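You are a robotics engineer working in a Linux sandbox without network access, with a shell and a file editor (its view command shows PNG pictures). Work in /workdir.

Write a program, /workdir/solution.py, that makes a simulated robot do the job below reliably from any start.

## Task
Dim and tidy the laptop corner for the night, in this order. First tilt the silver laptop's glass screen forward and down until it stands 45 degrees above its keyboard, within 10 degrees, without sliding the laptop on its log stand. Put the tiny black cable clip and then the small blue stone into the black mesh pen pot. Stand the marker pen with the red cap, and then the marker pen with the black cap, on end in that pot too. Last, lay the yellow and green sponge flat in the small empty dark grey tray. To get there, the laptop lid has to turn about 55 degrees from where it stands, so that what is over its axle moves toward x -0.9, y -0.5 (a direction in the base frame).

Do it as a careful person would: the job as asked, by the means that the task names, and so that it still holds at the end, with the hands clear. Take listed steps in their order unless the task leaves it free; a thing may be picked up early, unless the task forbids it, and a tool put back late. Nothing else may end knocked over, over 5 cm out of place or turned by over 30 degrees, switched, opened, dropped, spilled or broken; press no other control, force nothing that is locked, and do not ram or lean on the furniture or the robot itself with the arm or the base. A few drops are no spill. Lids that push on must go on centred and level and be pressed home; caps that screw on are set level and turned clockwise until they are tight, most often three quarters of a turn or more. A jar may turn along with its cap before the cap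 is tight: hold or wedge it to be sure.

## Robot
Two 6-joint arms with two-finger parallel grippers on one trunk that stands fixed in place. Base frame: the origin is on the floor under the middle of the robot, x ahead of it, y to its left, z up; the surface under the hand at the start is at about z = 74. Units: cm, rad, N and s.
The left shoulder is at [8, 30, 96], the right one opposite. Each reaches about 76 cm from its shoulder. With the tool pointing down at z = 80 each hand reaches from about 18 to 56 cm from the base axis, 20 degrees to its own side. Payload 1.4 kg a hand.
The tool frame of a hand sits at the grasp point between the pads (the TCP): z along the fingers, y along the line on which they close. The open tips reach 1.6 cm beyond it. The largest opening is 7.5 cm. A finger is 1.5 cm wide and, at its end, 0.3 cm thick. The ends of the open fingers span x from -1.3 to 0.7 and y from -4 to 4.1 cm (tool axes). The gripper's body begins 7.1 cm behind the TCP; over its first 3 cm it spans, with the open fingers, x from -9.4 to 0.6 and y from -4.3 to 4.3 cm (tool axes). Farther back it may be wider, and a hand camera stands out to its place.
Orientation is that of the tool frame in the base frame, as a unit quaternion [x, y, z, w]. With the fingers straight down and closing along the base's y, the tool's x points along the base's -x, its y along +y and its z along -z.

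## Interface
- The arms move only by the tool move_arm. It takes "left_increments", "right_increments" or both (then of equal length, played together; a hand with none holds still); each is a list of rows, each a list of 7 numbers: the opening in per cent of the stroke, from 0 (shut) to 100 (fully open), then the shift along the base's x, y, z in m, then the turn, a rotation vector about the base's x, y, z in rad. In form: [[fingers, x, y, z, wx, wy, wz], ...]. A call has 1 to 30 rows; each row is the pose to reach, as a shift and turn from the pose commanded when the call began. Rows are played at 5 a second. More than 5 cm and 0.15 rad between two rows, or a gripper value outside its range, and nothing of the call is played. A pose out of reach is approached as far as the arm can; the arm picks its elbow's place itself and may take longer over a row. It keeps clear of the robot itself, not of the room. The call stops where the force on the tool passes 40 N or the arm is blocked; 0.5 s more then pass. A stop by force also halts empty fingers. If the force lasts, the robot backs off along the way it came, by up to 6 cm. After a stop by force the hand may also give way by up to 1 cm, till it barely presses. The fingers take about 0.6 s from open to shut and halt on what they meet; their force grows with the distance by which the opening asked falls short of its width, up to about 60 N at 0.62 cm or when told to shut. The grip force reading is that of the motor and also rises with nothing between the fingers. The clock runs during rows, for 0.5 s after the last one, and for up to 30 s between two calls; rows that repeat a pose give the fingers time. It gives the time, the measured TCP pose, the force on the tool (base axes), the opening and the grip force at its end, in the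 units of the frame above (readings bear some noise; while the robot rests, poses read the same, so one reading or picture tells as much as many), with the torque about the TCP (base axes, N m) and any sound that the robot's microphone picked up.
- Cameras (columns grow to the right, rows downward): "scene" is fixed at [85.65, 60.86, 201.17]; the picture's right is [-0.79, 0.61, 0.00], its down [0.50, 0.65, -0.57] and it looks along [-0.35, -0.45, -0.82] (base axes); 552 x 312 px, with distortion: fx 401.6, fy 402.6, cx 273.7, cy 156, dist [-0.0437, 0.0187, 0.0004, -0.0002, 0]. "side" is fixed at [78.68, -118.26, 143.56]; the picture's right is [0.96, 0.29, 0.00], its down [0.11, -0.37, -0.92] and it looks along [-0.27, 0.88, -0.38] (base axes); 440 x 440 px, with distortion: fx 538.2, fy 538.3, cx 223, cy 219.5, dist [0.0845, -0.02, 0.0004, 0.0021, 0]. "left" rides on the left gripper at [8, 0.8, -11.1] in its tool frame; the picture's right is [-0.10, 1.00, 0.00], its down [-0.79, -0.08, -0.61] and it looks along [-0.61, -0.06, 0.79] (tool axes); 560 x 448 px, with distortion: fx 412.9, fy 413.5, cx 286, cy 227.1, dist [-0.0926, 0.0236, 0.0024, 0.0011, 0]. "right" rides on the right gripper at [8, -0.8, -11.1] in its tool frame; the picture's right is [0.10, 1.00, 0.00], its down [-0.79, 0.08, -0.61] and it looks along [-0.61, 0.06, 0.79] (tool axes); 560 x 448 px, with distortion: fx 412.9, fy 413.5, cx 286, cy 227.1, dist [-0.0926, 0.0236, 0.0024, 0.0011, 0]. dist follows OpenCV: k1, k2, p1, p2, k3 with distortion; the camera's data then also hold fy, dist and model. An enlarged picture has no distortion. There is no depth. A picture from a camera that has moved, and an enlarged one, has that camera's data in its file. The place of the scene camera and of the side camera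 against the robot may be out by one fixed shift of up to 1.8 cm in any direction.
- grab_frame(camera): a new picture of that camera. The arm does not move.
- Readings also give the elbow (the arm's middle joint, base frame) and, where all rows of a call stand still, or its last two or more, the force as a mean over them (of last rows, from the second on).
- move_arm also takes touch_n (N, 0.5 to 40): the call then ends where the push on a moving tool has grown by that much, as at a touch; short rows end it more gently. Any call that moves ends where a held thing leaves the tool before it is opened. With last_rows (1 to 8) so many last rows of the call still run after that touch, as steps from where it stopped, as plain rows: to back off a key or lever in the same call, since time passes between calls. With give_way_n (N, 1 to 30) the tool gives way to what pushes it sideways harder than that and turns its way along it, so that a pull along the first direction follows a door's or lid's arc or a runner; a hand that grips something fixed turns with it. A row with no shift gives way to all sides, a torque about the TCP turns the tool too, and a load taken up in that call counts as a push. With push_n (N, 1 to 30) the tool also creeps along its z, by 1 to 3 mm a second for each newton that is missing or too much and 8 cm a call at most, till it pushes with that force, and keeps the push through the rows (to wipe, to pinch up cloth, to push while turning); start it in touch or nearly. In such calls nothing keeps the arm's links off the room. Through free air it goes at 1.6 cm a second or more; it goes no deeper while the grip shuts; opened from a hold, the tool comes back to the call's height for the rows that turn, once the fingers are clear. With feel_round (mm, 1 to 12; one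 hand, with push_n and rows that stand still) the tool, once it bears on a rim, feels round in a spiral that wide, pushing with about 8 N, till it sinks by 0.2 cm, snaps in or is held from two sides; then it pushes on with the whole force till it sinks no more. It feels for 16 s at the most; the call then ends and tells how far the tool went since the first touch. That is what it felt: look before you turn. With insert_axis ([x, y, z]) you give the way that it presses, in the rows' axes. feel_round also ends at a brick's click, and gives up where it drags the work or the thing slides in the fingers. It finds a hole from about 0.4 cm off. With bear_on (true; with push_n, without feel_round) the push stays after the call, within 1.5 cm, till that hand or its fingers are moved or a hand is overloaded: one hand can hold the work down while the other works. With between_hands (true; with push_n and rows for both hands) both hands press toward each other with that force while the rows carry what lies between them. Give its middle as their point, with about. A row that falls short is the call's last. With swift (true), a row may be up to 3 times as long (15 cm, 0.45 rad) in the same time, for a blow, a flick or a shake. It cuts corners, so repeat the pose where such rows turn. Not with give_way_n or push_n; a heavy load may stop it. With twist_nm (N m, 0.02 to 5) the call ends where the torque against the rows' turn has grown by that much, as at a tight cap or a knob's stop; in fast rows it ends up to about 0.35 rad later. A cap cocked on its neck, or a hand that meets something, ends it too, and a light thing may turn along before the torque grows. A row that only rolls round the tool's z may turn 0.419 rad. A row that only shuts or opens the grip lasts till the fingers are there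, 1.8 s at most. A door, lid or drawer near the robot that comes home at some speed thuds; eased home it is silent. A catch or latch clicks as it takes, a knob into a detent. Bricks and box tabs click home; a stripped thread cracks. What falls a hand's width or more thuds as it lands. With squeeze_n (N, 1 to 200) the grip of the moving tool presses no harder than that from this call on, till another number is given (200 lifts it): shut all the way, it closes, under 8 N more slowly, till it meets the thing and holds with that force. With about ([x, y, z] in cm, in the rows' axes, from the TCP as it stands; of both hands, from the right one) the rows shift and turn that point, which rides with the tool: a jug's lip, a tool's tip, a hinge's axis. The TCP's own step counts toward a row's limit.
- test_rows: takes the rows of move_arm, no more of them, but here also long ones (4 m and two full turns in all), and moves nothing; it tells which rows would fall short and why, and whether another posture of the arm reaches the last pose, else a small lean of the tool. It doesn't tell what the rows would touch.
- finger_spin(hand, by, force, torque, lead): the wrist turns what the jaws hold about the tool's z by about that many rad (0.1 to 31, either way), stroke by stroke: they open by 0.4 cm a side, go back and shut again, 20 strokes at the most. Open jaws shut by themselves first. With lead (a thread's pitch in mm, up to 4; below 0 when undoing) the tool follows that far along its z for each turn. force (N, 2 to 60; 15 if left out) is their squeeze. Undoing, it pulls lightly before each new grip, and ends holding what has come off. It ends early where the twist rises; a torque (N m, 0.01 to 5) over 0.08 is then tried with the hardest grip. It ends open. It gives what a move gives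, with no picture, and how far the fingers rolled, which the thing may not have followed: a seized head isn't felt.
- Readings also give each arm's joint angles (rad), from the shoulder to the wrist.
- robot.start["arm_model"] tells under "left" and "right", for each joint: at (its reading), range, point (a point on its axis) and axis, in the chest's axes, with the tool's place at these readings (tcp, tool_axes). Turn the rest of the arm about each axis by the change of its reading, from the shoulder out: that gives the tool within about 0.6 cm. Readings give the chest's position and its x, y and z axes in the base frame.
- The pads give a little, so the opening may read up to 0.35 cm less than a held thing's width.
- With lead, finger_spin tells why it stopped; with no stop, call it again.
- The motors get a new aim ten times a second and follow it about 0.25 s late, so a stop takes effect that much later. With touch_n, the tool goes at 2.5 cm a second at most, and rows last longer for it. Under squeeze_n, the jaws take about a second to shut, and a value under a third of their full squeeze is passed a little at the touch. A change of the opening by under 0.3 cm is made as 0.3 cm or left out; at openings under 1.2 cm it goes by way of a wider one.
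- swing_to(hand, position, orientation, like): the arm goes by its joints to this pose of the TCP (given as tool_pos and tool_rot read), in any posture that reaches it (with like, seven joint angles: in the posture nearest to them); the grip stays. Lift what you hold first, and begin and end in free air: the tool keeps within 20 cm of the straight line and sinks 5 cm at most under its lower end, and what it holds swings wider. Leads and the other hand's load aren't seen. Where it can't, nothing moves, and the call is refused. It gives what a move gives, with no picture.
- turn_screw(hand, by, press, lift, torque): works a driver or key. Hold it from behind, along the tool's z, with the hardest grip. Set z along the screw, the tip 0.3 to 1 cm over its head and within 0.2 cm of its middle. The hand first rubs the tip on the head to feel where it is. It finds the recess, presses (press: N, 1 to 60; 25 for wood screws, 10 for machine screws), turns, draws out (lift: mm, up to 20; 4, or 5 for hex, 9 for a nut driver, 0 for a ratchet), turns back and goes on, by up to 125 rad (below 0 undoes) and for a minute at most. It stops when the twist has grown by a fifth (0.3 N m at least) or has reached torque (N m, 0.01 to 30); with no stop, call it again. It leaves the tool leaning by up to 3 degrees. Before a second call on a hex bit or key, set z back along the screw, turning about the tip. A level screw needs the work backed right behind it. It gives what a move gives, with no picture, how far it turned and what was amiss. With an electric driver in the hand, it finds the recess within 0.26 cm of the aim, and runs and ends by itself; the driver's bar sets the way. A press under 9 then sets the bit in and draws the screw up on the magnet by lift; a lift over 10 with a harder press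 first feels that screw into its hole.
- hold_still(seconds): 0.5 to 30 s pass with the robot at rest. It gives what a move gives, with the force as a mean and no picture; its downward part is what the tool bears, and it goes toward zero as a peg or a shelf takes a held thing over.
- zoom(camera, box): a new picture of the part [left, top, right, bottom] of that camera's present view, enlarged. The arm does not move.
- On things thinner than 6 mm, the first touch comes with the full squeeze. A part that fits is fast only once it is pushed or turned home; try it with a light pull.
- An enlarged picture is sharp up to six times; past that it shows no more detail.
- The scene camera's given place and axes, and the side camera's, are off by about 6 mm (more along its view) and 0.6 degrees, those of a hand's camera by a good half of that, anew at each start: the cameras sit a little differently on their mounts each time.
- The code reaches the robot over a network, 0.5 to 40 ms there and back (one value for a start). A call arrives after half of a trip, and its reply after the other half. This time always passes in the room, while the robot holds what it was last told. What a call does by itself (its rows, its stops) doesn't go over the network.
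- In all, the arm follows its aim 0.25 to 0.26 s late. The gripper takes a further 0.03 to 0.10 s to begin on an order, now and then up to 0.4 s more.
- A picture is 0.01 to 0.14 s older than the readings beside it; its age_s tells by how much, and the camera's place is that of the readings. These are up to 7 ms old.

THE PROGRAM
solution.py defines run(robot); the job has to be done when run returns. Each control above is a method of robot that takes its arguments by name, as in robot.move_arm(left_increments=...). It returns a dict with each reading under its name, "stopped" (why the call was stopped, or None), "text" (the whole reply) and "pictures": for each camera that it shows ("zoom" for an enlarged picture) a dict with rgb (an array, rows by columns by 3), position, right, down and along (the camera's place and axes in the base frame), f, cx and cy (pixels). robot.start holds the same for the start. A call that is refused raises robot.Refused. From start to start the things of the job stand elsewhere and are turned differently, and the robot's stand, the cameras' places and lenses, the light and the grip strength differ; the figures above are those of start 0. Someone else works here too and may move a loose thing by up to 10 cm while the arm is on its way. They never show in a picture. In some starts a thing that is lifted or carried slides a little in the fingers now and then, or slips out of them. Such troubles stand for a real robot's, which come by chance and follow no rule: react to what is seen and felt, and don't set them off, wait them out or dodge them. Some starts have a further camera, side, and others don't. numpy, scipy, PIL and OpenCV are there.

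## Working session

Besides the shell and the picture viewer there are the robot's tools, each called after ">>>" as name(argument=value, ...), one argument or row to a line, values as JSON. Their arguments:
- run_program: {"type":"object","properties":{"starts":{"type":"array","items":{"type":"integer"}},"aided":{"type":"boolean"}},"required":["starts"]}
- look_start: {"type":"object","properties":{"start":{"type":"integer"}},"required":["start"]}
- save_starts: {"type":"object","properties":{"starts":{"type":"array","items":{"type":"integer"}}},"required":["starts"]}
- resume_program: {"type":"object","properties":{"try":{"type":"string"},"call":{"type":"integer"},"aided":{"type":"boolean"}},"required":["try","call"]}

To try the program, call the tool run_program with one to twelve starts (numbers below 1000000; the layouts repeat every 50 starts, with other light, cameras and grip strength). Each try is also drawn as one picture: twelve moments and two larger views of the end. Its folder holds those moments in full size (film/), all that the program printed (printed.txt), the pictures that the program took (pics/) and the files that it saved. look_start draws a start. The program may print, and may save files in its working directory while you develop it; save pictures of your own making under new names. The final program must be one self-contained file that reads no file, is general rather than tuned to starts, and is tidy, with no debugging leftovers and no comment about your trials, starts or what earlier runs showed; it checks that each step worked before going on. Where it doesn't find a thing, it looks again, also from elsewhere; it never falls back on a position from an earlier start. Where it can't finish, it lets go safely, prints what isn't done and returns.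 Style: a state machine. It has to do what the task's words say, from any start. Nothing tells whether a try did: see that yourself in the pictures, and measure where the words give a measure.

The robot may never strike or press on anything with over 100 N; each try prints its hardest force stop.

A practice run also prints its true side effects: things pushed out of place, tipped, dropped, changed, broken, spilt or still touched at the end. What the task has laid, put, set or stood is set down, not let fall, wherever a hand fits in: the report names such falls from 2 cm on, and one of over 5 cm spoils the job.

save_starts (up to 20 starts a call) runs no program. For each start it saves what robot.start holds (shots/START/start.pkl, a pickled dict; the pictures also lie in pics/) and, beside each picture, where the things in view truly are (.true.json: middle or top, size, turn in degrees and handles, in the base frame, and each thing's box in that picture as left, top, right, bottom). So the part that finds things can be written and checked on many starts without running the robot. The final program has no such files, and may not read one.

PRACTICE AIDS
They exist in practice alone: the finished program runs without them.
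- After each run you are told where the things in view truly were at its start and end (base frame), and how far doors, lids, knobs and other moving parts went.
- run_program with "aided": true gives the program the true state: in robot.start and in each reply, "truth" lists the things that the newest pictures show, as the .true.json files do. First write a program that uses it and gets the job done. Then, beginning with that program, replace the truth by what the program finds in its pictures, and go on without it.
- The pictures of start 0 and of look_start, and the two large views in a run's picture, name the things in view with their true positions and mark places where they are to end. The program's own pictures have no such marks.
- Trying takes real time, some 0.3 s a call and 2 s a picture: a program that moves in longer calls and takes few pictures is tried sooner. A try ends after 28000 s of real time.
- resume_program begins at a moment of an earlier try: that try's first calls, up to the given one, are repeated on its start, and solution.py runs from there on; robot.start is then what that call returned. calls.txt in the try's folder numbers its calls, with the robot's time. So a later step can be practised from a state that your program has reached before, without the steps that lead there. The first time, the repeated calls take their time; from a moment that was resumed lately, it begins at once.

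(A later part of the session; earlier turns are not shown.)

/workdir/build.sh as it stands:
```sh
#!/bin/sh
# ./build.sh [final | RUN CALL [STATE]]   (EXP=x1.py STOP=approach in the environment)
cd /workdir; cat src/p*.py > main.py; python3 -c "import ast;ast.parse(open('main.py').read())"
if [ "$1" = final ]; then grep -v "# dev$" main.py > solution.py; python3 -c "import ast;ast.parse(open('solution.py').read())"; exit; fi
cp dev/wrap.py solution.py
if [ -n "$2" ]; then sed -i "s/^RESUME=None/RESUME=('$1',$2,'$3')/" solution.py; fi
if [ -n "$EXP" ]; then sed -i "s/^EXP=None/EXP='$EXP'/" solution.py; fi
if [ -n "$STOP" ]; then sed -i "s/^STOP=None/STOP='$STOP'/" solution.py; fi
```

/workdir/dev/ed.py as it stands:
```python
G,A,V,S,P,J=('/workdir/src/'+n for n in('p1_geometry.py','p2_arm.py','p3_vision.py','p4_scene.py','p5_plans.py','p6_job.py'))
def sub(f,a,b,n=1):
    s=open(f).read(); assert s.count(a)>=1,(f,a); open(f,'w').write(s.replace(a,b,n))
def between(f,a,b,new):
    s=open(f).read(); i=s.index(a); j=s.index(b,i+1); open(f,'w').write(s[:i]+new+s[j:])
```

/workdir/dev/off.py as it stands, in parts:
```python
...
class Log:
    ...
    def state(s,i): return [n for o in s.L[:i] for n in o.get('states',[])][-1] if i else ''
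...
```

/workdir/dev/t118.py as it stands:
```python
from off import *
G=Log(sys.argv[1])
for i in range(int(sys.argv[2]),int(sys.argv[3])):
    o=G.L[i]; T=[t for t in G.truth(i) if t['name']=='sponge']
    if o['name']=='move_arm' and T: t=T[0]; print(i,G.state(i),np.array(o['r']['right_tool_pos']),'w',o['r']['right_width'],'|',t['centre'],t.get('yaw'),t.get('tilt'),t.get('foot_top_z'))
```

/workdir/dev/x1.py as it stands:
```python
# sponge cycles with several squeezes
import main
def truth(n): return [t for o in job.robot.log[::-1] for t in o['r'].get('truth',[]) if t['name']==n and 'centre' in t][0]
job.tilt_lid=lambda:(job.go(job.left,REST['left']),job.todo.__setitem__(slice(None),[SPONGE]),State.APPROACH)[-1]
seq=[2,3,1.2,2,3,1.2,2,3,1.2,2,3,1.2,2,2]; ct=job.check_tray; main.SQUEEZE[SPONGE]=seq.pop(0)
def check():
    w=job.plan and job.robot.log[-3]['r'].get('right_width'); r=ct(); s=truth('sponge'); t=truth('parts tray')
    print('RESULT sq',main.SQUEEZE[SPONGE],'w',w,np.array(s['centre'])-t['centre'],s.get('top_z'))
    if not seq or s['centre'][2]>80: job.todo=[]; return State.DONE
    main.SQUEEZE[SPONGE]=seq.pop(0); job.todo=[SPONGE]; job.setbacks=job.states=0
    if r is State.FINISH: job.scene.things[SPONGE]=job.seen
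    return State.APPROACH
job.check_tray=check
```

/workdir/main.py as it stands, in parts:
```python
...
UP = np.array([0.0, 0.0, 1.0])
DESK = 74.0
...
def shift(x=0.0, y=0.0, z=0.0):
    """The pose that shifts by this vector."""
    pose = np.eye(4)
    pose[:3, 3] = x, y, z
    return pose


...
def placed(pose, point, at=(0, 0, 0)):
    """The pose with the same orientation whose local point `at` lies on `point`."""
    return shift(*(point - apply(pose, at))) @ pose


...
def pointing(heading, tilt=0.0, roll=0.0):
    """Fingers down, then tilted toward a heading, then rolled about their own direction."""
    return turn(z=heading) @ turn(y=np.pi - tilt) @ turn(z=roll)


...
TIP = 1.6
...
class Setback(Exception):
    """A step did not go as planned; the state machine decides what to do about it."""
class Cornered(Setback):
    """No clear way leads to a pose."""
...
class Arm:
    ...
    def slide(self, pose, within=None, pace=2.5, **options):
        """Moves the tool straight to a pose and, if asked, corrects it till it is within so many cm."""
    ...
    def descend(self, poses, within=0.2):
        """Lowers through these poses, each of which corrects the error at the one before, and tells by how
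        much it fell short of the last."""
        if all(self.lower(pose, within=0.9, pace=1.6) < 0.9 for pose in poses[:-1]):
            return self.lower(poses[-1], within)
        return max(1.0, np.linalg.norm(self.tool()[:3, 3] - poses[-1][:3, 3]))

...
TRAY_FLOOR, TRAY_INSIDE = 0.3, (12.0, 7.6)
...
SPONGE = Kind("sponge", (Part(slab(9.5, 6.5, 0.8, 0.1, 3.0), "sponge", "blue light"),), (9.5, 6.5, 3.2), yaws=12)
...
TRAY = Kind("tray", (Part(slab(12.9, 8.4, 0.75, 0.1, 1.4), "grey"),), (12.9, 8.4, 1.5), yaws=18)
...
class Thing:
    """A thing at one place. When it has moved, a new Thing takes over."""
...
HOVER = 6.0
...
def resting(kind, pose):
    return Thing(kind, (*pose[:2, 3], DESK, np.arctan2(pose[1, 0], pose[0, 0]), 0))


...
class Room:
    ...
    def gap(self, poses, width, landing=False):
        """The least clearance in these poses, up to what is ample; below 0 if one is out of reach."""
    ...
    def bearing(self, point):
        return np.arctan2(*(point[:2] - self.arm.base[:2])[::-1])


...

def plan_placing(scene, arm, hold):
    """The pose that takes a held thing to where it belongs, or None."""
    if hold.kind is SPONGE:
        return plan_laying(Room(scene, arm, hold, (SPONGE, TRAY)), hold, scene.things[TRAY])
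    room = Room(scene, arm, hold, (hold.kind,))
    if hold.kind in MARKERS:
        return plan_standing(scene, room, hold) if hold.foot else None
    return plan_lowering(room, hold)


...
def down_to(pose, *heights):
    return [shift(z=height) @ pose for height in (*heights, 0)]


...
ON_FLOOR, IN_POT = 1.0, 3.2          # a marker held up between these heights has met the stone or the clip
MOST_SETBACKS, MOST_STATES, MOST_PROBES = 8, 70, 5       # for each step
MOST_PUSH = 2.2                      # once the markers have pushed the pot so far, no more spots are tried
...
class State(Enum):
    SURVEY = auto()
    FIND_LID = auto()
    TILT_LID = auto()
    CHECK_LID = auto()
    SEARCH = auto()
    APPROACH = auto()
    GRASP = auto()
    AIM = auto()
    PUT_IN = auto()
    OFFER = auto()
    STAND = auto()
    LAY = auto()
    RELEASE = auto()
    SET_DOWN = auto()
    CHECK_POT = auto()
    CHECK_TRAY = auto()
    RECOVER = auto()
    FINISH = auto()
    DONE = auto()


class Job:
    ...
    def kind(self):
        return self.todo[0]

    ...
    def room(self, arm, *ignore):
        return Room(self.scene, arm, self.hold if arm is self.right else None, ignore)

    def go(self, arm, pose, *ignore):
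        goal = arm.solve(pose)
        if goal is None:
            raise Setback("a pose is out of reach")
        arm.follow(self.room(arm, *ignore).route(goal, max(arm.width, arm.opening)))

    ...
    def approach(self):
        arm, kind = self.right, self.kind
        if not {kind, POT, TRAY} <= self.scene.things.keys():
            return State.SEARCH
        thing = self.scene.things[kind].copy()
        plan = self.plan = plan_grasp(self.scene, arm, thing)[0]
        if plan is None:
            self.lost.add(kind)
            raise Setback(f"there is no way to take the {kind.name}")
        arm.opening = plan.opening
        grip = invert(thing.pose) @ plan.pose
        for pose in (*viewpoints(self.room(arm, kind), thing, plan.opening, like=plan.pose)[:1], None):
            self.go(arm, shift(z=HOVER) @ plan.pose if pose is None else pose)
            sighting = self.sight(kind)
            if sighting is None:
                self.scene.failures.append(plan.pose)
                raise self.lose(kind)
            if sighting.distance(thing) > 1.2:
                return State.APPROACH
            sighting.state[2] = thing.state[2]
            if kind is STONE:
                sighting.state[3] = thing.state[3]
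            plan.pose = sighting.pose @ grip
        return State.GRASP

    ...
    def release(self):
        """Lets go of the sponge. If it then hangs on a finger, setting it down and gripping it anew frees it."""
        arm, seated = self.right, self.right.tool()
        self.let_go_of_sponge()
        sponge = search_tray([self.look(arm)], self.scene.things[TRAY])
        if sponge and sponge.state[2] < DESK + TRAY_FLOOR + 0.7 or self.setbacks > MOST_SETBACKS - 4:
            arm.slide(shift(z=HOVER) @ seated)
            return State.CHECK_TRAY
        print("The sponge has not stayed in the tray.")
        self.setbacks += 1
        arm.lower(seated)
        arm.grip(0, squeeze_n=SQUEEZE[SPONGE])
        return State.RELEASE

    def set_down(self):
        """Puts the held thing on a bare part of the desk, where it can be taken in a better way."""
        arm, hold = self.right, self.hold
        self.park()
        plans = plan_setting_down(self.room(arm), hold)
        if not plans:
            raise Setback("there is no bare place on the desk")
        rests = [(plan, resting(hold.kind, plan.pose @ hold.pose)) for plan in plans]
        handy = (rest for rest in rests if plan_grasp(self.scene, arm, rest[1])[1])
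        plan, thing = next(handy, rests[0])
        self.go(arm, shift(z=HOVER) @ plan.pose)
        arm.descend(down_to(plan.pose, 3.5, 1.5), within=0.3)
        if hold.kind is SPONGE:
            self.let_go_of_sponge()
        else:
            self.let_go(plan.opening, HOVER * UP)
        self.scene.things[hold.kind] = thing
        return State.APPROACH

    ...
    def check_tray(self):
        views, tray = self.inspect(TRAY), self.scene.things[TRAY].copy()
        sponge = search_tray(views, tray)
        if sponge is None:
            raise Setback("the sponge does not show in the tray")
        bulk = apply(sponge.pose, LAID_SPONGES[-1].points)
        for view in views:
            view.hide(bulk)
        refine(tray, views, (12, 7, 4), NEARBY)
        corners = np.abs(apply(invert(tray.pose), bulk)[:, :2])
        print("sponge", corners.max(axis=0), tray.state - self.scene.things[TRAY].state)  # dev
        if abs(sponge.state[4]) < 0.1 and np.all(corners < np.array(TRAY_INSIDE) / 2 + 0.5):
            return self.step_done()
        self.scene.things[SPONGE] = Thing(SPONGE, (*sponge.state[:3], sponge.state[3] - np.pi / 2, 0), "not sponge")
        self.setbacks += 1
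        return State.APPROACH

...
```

```bash
cd /workdir && cat > /tmp/e.py <<'E'
from ed import *
sub(J,"""        if sponge and sponge.state[2] < DESK + TRAY_FLOOR + 0.7 or self.setbacks > MOST_SETBACKS - 4:
""","""        flat = sponge and sponge.state[2] < DESK + TRAY_FLOOR + 0.7 and abs(sponge.state[4]) < LEVEL
        if flat or self.setbacks > MOST_SETBACKS - 4:
""")
sub(J,"if abs(sponge.state[4]) < 0.1 and np.all","if abs(sponge.state[4]) < LEVEL and np.all")
sub(J,"""MOST_SETBACKS, MOST_STATES""","""LEVEL = 0.1                          # a sponge that slopes less than this lies flat
MOST_SETBACKS, MOST_STATES""")
sub(J,"""    SET_DOWN = auto()
""","""    NUDGE = auto()
    SET_DOWN = auto()
""")
sub(J,"""        if plan is None:
            self.lost.add(kind)
            raise Setback(f"there is no way to take the {kind.name}")
""","""        if plan is None and kind is SPONGE and thing.cue:
            return State.NUDGE
        if plan is None:
            self.lost.add(kind)
            raise Setback(f"there is no way to take the {kind.name}")
""")
sub(J,"""    def set_down(self):
""",'''    def nudge(self):
        """Draws the sponge off the tray's rim, where the fingers can't get round it."""
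        arm, things = self.right, self.scene.things
        start, end = plan_nudging(self.room(arm, SPONGE, TRAY), things[SPONGE], things[TRAY])
        arm.opening = 0
        self.go(arm, shift(z=HOVER) @ start)
        arm.descend(down_to(start, 3.0, 1.5), within=0.3)
        arm.slide(end, within=0.4, pace=0.5)
        arm.slide(shift(z=HOVER) @ end, pace=1.5)
        return State.CHECK_TRAY

    def set_down(self):
''')
sub(P,"""def plan_placing(""",'''def plan_nudging(room, sponge, tray):
    """The two poses between which the shut fingers, pressed a little into the sponge's top, draw it into the tray."""
    tips = np.array([sponge.state[:3], tray.state[:3] + TRAY_FLOOR * UP]) + (SPONGE.size[2] - 0.4) * UP
    for tilt, turned in product((0.15, 0.3, 0.45, 0.6), (0, -0.4, 0.4)):
        poses = [placed(pointing(room.bearing(tray.state) + turned, tilt), tip, (0, 0, TIP)) for tip in tips]
        if room.gap(poses + [shift(z=HOVER) @ pose for pose in poses], 0) > 1:
            return poses
    raise Cornered("the sponge can't be reached")


def plan_placing(''')
E
PYTHONPATH=dev python3 /tmp/e.py && ./build.sh 064_start402 218; grep -n -B2 -A14 "def check_tray" main.py; sed -n 20,60p dev/wrap.py; sed -n 216,219p runs/064_start402/calls.txt
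```

```text
2268-        return self.step_done() if kind in shown or self.gone else State.SEARCH
2269-
2270:    def check_tray(self):
2271-        views, tray = self.inspect(TRAY), self.scene.things[TRAY].copy()
2272-        sponge = search_tray(views, tray)
2273-        if sponge is None:
2274-            raise Setback("the sponge does not show in the tray")
2275-        bulk = apply(sponge.pose, LAID_SPONGES[-1].points)
2276-        for view in views:
2277-            view.hide(bulk)
2278-        refine(tray, views, (12, 7, 4), NEARBY)
2279-        corners = np.abs(apply(invert(tray.pose), bulk)[:, :2])
2280-        print("sponge", corners.max(axis=0), tray.state - self.scene.things[TRAY].state)  # dev
2281-        if abs(sponge.state[4]) < LEVEL and np.all(corners < np.array(TRAY_INSIDE) / 2 + 0.5):
2282-            return self.step_done()
2283-        self.scene.things[SPONGE] = Thing(SPONGE, (*sponge.state[:3], sponge.state[3] - np.pi / 2, 0), "not sponge")
2284-        self.setbacks += 1
        pickle.dump(pickle.load(open(f'/workdir/runs/{RESUME[0]}/start.pkl','rb')),open('start.pkl','wb'))
    else: job=Job(R); pickle.dump(robot.start,open('start.pkl','wb'))
    snaps={}; base=RESUME[1] if RESUME else 0
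    def traced(name):
        f=getattr(job,name)
        def g():
            if name==STOP or STOP=='sponge' and job.todo[:1]==[SPONGE]: job.todo=[]; return State.DONE
            print(f'[{base+len(R.log)-1} t{job.right.time:.0f}] {name}',end=' ' if QUIET else '\n')
            snaps.setdefault(base+len(R.log)-1,[]).append((name,zlib.compress(snap.dumps(job),1)))
            R.log[-1].setdefault('states',[]).append(name); return f()
        setattr(job,name,g)
    QUIET=True
    for s in State:
        if s is not State.DONE: traced(s.name.lower())
    look=job.look
    def look2(arm):
        v=look(arm); h=job.hold
        R.log[-1]['ctx']=dict(side=arm.side,errors=arm.errors.copy(),mount=arm.mount,leeway=arm.mount_leeway,hold=h and (h.kind.name,h.pose,h.foot,h.width),tool=job.right.tool(),rwidth=job.right.width,watching=bool(job.watching),things={k.name:t.state.copy() for k,t in job.scene.things.items()})
        return v
    job.look=look2
    if EXP: exec(open("/workdir/dev/"+EXP).read(),dict(globals(),job=job))
    out=sys.stdout; sys.stdout=open('trace.txt','w')
    try: job.run()
    except Exception: print(traceback.format_exc())
    finally: sys.stdout.close(); sys.stdout=out; print(''.join(l[l.find('Setback'):] if 'Setback' in l else l for l in open('trace.txt') if 'Setback' in l or 'Not done' in l or 'Error' in l),end=''); print('cpu',round(time.process_time()-t0),'calls',len(R.log),'MB',resource.getrusage(0).ru_maxrss>>10); R.save(); pickle.dump(snaps,open('snaps.pkl','wb'))
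216 565.0 s move_arm
217 566.6 s move_arm
218 568.7 s move_arm
219 570.5 s move_arm
```

```bash
cd /workdir && cat > /tmp/e.py <<'E'
from ed import *
sub(J,"""        self.scene.things[SPONGE] = Thing(SPONGE, (*sponge.state[:3], sponge.state[3] - np.pi / 2, 0), "not sponge")
""","""        self.scene.things[SPONGE] = Thing(SPONGE, (*sponge.state[:3], sponge.state[3] - np.pi / 2, 0), "not sponge")
        self.scene.things[TRAY] = resting(TRAY, tray.pose)
""")
E
PYTHONPATH=dev python3 /tmp/e.py && ./build.sh 064_start402 218
```

```text
(no output)
```

>>> resume_program(
  try="064_start402",
  call=218,
  aided=true,
)

```text
start 402: the program ran to its end; ended at 604 s after 18 calls; force stops 0; side effects: none; picture: runs/065_start402/film.png
truly, at the start (base frame, cm): laptop lid middle [59.0, 32.9, 95.8], turned to 100.1 degrees (shut 0.0, open 125.0); cable clip middle [37.0, -15.1, 75.1], turned 9.0 degrees; pen pot middle [53.3, -4.5, 78.9], turned -93.0 degrees; blue stone middle [30.6, 1.4, 75.2], turned 147.0 degrees; marker pen middle [43.9, -23.6, 74.9], turned 147.0 degrees; pen pot top [53.3, -4.5, 74.4], turned -93.0 degrees; marker pen middle [42.8, -5.2, 74.9], turned -113.0 degrees; sponge middle [32.4, -7.5, 75.6]; parts tray top [56.0, -17.0, 74.3], turned -90.0 degrees; laptop control key middle [39.7, 37.0, 84.2], slid to -0.0 (shut 0.0, open 0.2); laptop shift key middle [42.1, 37.1, 84.2], slid to -0.0 (shut 0.0, open 0.2); laptop function key middle [40.8, 35.1, 84.2], slid to -0.0 (shut 0.0, open 0.2); charging pad middle [51.2, -40.0, 74.5], turned -90.0 degrees; computer mouse scroll wheel middle [44.2, -47.9, 76.7], turned to -0.0 degrees (shut 0.0, open 360.0); computer mouse middle [41.5, -48.1, 76.1], turned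 -92.0 degrees; laptop z key middle [43.8, 34.3, 84.2], slid to -0.0 (shut 0.0, open 0.2)
truly, at the end (base frame, cm): laptop lid middle [50.2, 27.9, 92.5], turned to 43.8 degrees (shut 0.0, open 125.0); cable clip middle [51.2, -4.4, 75.2], turned -119.0 degrees; pen pot middle [53.2, -3.8, 78.9], turned -94.0 degrees; blue stone middle [55.5, -3.8, 75.6], turned 113.0 degrees; marker pen middle [52.2, -1.5, 81.2], turned -53.0 degrees; pen pot top [53.2, -3.8, 74.4], turned -94.0 degrees; marker pen middle [53.3, -5.5, 81.1], turned 32.0 degrees; sponge middle [55.6, -17.4, 76.0]; parts tray top [55.9, -17.0, 74.3], turned -90.0 degrees; laptop control key middle [39.7, 37.0, 84.2], slid to -0.0 (shut 0.0, open 0.2); laptop shift key middle [42.1, 37.1, 84.2], slid to -0.0 (shut 0.0, open 0.2); laptop function key middle [40.8, 35.1, 84.2], slid to -0.0 (shut 0.0, open 0.2); laptop alt key middle [41.9, 33.2, 84.2], slid to -0.0 (shut 0.0, open 0.2); laptop z key middle [43.8, 34.3, 84.2], slid to -0.0 (shut 0.0, open 0.2); computer mouse middle [41.5, -48.1, 76.1], turned -92.0 degrees; computer mouse scroll wheel middle [44.2, -47.9, 76.7], turned to -0.0 degrees (shut 0.0, open 360.0)
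truly, parts that move: laptop lid turns from 0 (shut) to 125 (open) degrees: 100.1 at the start, 43.8 to 100.1 on the way, 43.8 at the end; laptop control key slides from 0 (shut) to 2 (open) mm: -0 at the start, -0 to -0 on the way, -0 at the end; laptop shift key slides from 0 (shut) to 2 (open) mm: -0 at the start, -0 to -0 on the way, -0 at the end; laptop function key slides from 0 (shut) to 2 (open) mm: -0 at the start, -0 to -0 on the way, -0 at the end; computer mouse scroll wheel turns from 0 (shut) to 360 (open) degrees: -0 at the start, -0 to -0 on the way, -0 at the end; laptop z key slides from 0 (shut) to 2 (open) mm: -0 at the start, -0 to -0 on the way, -0 at the end; laptop alt key slides from 0 (shut) to 2 (open) mm: -0 at the start, -0 to -0 on the way, -0 at the end; laptop x key slides from 0 (shut) to 2 (open) mm: -0 at the start, -0 to -0 on the way, -0 at the end
{'OPENBLAS_NUM_THREADS': '1', 'OMP_NUM_THREADS': '1'} 2
cpu 2 calls 19 MB 129
```

```bash
cd /workdir && cut -c1-400 runs/065_start402/trace.txt; (cd dev; python3 t118.py 065_start402 0 18); ./build.sh 064_start402 227
```

```text
[218 t569] survey [218 t569] release laid 0.83 [ 1.55 -0.44  0.8   1.67 -0.31] The sponge has not stayed in the tray.
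[225 t581] release laid 0.98 [ 0.02 -0.5   0.49  1.57 -0.  ] [230 t588] check_tray laid 0.8 [-0.2  -0.42  0.43  1.57  0.02] sponge [5.29 3.55] [0.1  0.13 0.11 0.   0.  ]
Done: lay the sponge in the tray.
[234 t598] finish 
1 release [ 55.83 -16.71  78.15] w 6.04 | [55.9, -17.1, 76.5] None None None
2 release [ 55.84 -16.76  78.1 ] w 7.45 | [55.9, -17.1, 76.0] None None None
3 release [ 55.82 -16.71  80.83] w 7.45 | [56.8, -17.2, 76.9] None None None
5 release [ 55.87 -16.61  78.08] w 7.45 | [56.4, -17.3, 76.2] None None None
6 release [ 56.02 -16.86  77.55] w 7.45 | [56.5, -17.3, 76.0] None None None
7 release [ 56.11 -16.88  77.6 ] w 6.0 | [56.1, -17.3, 76.0] None None None
8 release [ 55.65 -16.97  77.88] w 6.0 | [55.6, -17.4, 76.2] None None None
9 release [ 55.79 -16.94  78.18] w 7.49 | [55.6, -17.4, 76.0] None None None
10 release [ 55.92 -16.92  80.74] w 7.49 | [55.6, -17.4, 76.0] None None None
12 release [ 56.15 -16.86  83.52] w 7.49 | [55.6, -17.4, 76.0] None None None
13 check_tray [ 48.34 -19.11  87.54] w 7.49 | [55.6, -17.4, 76.0] None None None
15 check_tray [ 54.12 -23.45  87.06] w 7.49 | [55.6, -17.4, 76.0] None None None
17 finish [ 27.8  -36.86  97.66] w 7.49 | [55.6, -17.4, 76.0] None None None
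```

>>> resume_program(
  try="064_start402",
  call=227,
  aided=true,
)

```text
start 402: the program ran to its end; ended at 668 s after 40 calls; force stops 0; side effects: none; picture: runs/066_start402/film.png
truly, at the start (base frame, cm): laptop lid middle [59.0, 32.9, 95.8], turned to 100.1 degrees (shut 0.0, open 125.0); cable clip middle [37.0, -15.1, 75.1], turned 9.0 degrees; pen pot middle [53.3, -4.5, 78.9], turned -93.0 degrees; blue stone middle [30.6, 1.4, 75.2], turned 147.0 degrees; marker pen middle [43.9, -23.6, 74.9], turned 147.0 degrees; pen pot top [53.3, -4.5, 74.4], turned -93.0 degrees; marker pen middle [42.8, -5.2, 74.9], turned -113.0 degrees; sponge middle [32.4, -7.5, 75.6]; parts tray top [56.0, -17.0, 74.3], turned -90.0 degrees; laptop control key middle [39.7, 37.0, 84.2], slid to -0.0 (shut 0.0, open 0.2); laptop shift key middle [42.1, 37.1, 84.2], slid to -0.0 (shut 0.0, open 0.2); laptop function key middle [40.8, 35.1, 84.2], slid to -0.0 (shut 0.0, open 0.2); charging pad middle [51.2, -40.0, 74.5], turned -90.0 degrees; computer mouse scroll wheel middle [44.2, -47.9, 76.7], turned to -0.0 degrees (shut 0.0, open 360.0); computer mouse middle [41.5, -48.1, 76.1], turned -92.0 degrees; laptop z key middle [43.8, 34.3, 84.2], slid to -0.0 (shut 0.0, open 0.2)
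truly, at the end (base frame, cm): laptop lid middle [50.2, 27.9, 92.5], turned to 43.8 degrees (shut 0.0, open 125.0); cable clip middle [51.2, -4.4, 75.2], turned -119.0 degrees; pen pot middle [53.2, -3.8, 78.9], turned -94.0 degrees; blue stone middle [55.5, -3.8, 75.6], turned 113.0 degrees; marker pen middle [52.2, -1.5, 81.2], turned -53.0 degrees; pen pot top [53.2, -3.8, 74.4], turned -94.0 degrees; marker pen middle [53.3, -5.5, 81.1], turned 32.0 degrees; sponge middle [53.8, -17.5, 76.0]; parts tray top [53.6, -17.3, 74.3], turned -90.0 degrees; laptop control key middle [39.7, 37.0, 84.2], slid to -0.0 (shut 0.0, open 0.2); laptop shift key middle [42.1, 37.1, 84.2], slid to -0.0 (shut 0.0, open 0.2); laptop function key middle [40.8, 35.1, 84.2], slid to -0.0 (shut 0.0, open 0.2); laptop caps key middle [43.5, 39.2, 84.2], slid to -0.0 (shut 0.0, open 0.2); laptop tab key middle [45.3, 40.2, 84.2], slid to -0.0 (shut 0.0, open 0.2); laptop a key middle [44.6, 37.3, 84.2], slid to -0.0 (shut 0.0, open 0.2); laptop z key middle [43.8, 34.3, 84.2], slid to -0.0 (shut 0.0, open 0.2)
truly, parts that move: laptop lid turns from 0 (shut) to 125 (open) degrees: 100.1 at the start, 43.8 to 100.1 on the way, 43.8 at the end; laptop control key slides from 0 (shut) to 2 (open) mm: -0 at the start, -0 to -0 on the way, -0 at the end; laptop shift key slides from 0 (shut) to 2 (open) mm: -0 at the start, -0 to -0 on the way, -0 at the end; laptop function key slides from 0 (shut) to 2 (open) mm: -0 at the start, -0 to -0 on the way, -0 at the end; computer mouse scroll wheel turns from 0 (shut) to 360 (open) degrees: -0 at the start, -0 to -0 on the way, -0 at the end; laptop z key slides from 0 (shut) to 2 (open) mm: -0 at the start, -0 to -0 on the way, -0 at the end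; midi keyboard low g key turns from 0 (shut) to 3 (open) degrees: -0 at the start, -0 to -0 on the way, -0 at the end; midi keyboard low a key turns from 0 (shut) to 3 (open) degrees: -0 at the start, -0 to -0 on the way, -0 at the end
{'OPENBLAS_NUM_THREADS': '1', 'OMP_NUM_THREADS': '1'} 2
cpu 7 calls 41 MB 164
```

```bash
cd /workdir; cut -c1-400 runs/066_start402/trace.txt; (cd dev; python3 t118.py 066_start402 0 40 | cut -c1-80); ./build.sh
```

```text
[227 t586] survey [227 t586] approach [227 t586] nudge [236 t606] check_tray laid 0.99 [-1.21 -0.45  0.59  1.65 -0.14] sponge [5.06 4.44] [-0.75 -0.36 -0.02 -0.01 -0.  ]
[240 t612] approach [244 t621] grasp [249 t633] aim [251 t636] lay [256 t646] release laid 0.97 [-0.02 -0.08  0.49  1.55  0.02] [261 t654] check_tray laid 0.95 [-0.09 -0.29  0.5   1.54  0.04] sponge [4.92 3.53] [-0.14 -0.19  0.29  0.    0.  ]
Done: lay the sponge in the tray.
[265 t662] finish 
1 nudge [ 57.6  -16.58  85.63] w 2.24 | [57.7, -17.0, 76.7] None None None
2 nudge [ 57.   -16.77  82.07] w 0.0 | [57.7, -17.0, 76.7] None None None
3 nudge [ 57.3  -16.66  81.02] w 0.0 | [57.7, -17.0, 76.7] None None None
4 nudge [ 57.44 -16.64  79.61] w 0.0 | [57.7, -17.0, 76.6] None None None
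5 nudge [ 57.5  -16.79  79.43] w 0.0 | [57.7, -17.0, 76.6] None None None
6 nudge [ 57.33 -16.65  79.3 ] w 0.0 | [57.7, -17.0, 76.6] None None None
7 nudge [ 56.44 -16.66  79.28] w 0.0 | [57.0, -17.0, 76.5] None None None
8 nudge [ 55.34 -16.8   78.76] w 0.0 | [55.8, -17.1, 76.4] None None None
9 nudge [ 53.52 -17.41  83.15] w 0.0 | [54.1, -17.5, 76.5] None None None
10 check_tray [ 39.57 -21.98  96.43] w 7.49 | [54.1, -17.5, 76.5] None None None
12 check_tray [ 36.6  -13.27  93.43] w 7.49 | [54.1, -17.5, 76.5] None None None
14 approach [ 55.23 -19.94  85.19] w 7.49 | [54.1, -17.5, 76.5] None None None
16 approach [ 53.79 -17.68  83.35] w 7.49 | [54.1, -17.5, 76.5] None None None
18 grasp [ 53.95 -17.09  82.29] w 7.49 | [54.1, -17.5, 76.5] None None None
19 grasp [ 53.84 -16.98  80.23] w 7.49 | [54.1, -17.5, 76.5] None None None
20 grasp [ 53.83 -17.1   77.83] w 7.49 | [54.1, -17.5, 76.5] None None None
21 grasp [ 53.72 -17.26  77.6 ] w 6.08 | [53.7, -17.6, 76.2] None None None
22 grasp [ 53.64 -16.96  83.75] w 6.08 | [53.6, -17.4, 82.3] None None None
23 aim [ 44.04 -25.    91.72] w 6.08 | [43.9, -25.0, 90.4] None None None
25 lay [ 53.77 -17.45  83.61] w 6.08 | [53.7, -17.8, 82.2] None None None
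26 lay [ 53.64 -17.31  81.91] w 6.08 | [53.6, -17.7, 80.6] None None None
27 lay [ 53.66 -17.14  80.6 ] w 6.08 | [53.7, -17.5, 79.2] None None None
28 lay [ 53.56 -17.4   79.1 ] w 6.08 | [53.5, -17.6, 77.8] None None None
29 lay [ 53.6  -17.19  77.55] w 6.08 | [53.6, -17.5, 76.2] None None None
30 release [ 53.66 -17.17  78.27] w 6.08 | [53.6, -17.5, 76.8] None None None
31 release [ 53.67 -17.21  78.2 ] w 7.49 | [53.8, -17.5, 76.0] None None None
32 release [ 53.97 -17.03  81.08] w 7.49 | [53.8, -17.5, 76.0] None None None
34 release [ 53.53 -17.16  83.36] w 7.49 | [53.8, -17.5, 76.0] None None None
35 check_tray [ 46.39 -19.58  87.55] w 7.49 | [53.8, -17.5, 76.0] None None None
37 check_tray [ 52.7  -21.38  88.23] w 7.49 | [53.8, -17.5, 76.0] None None None
39 finish [ 27.98 -36.83  97.64] w 7.49 | [53.8, -17.5, 76.0] None None None
```

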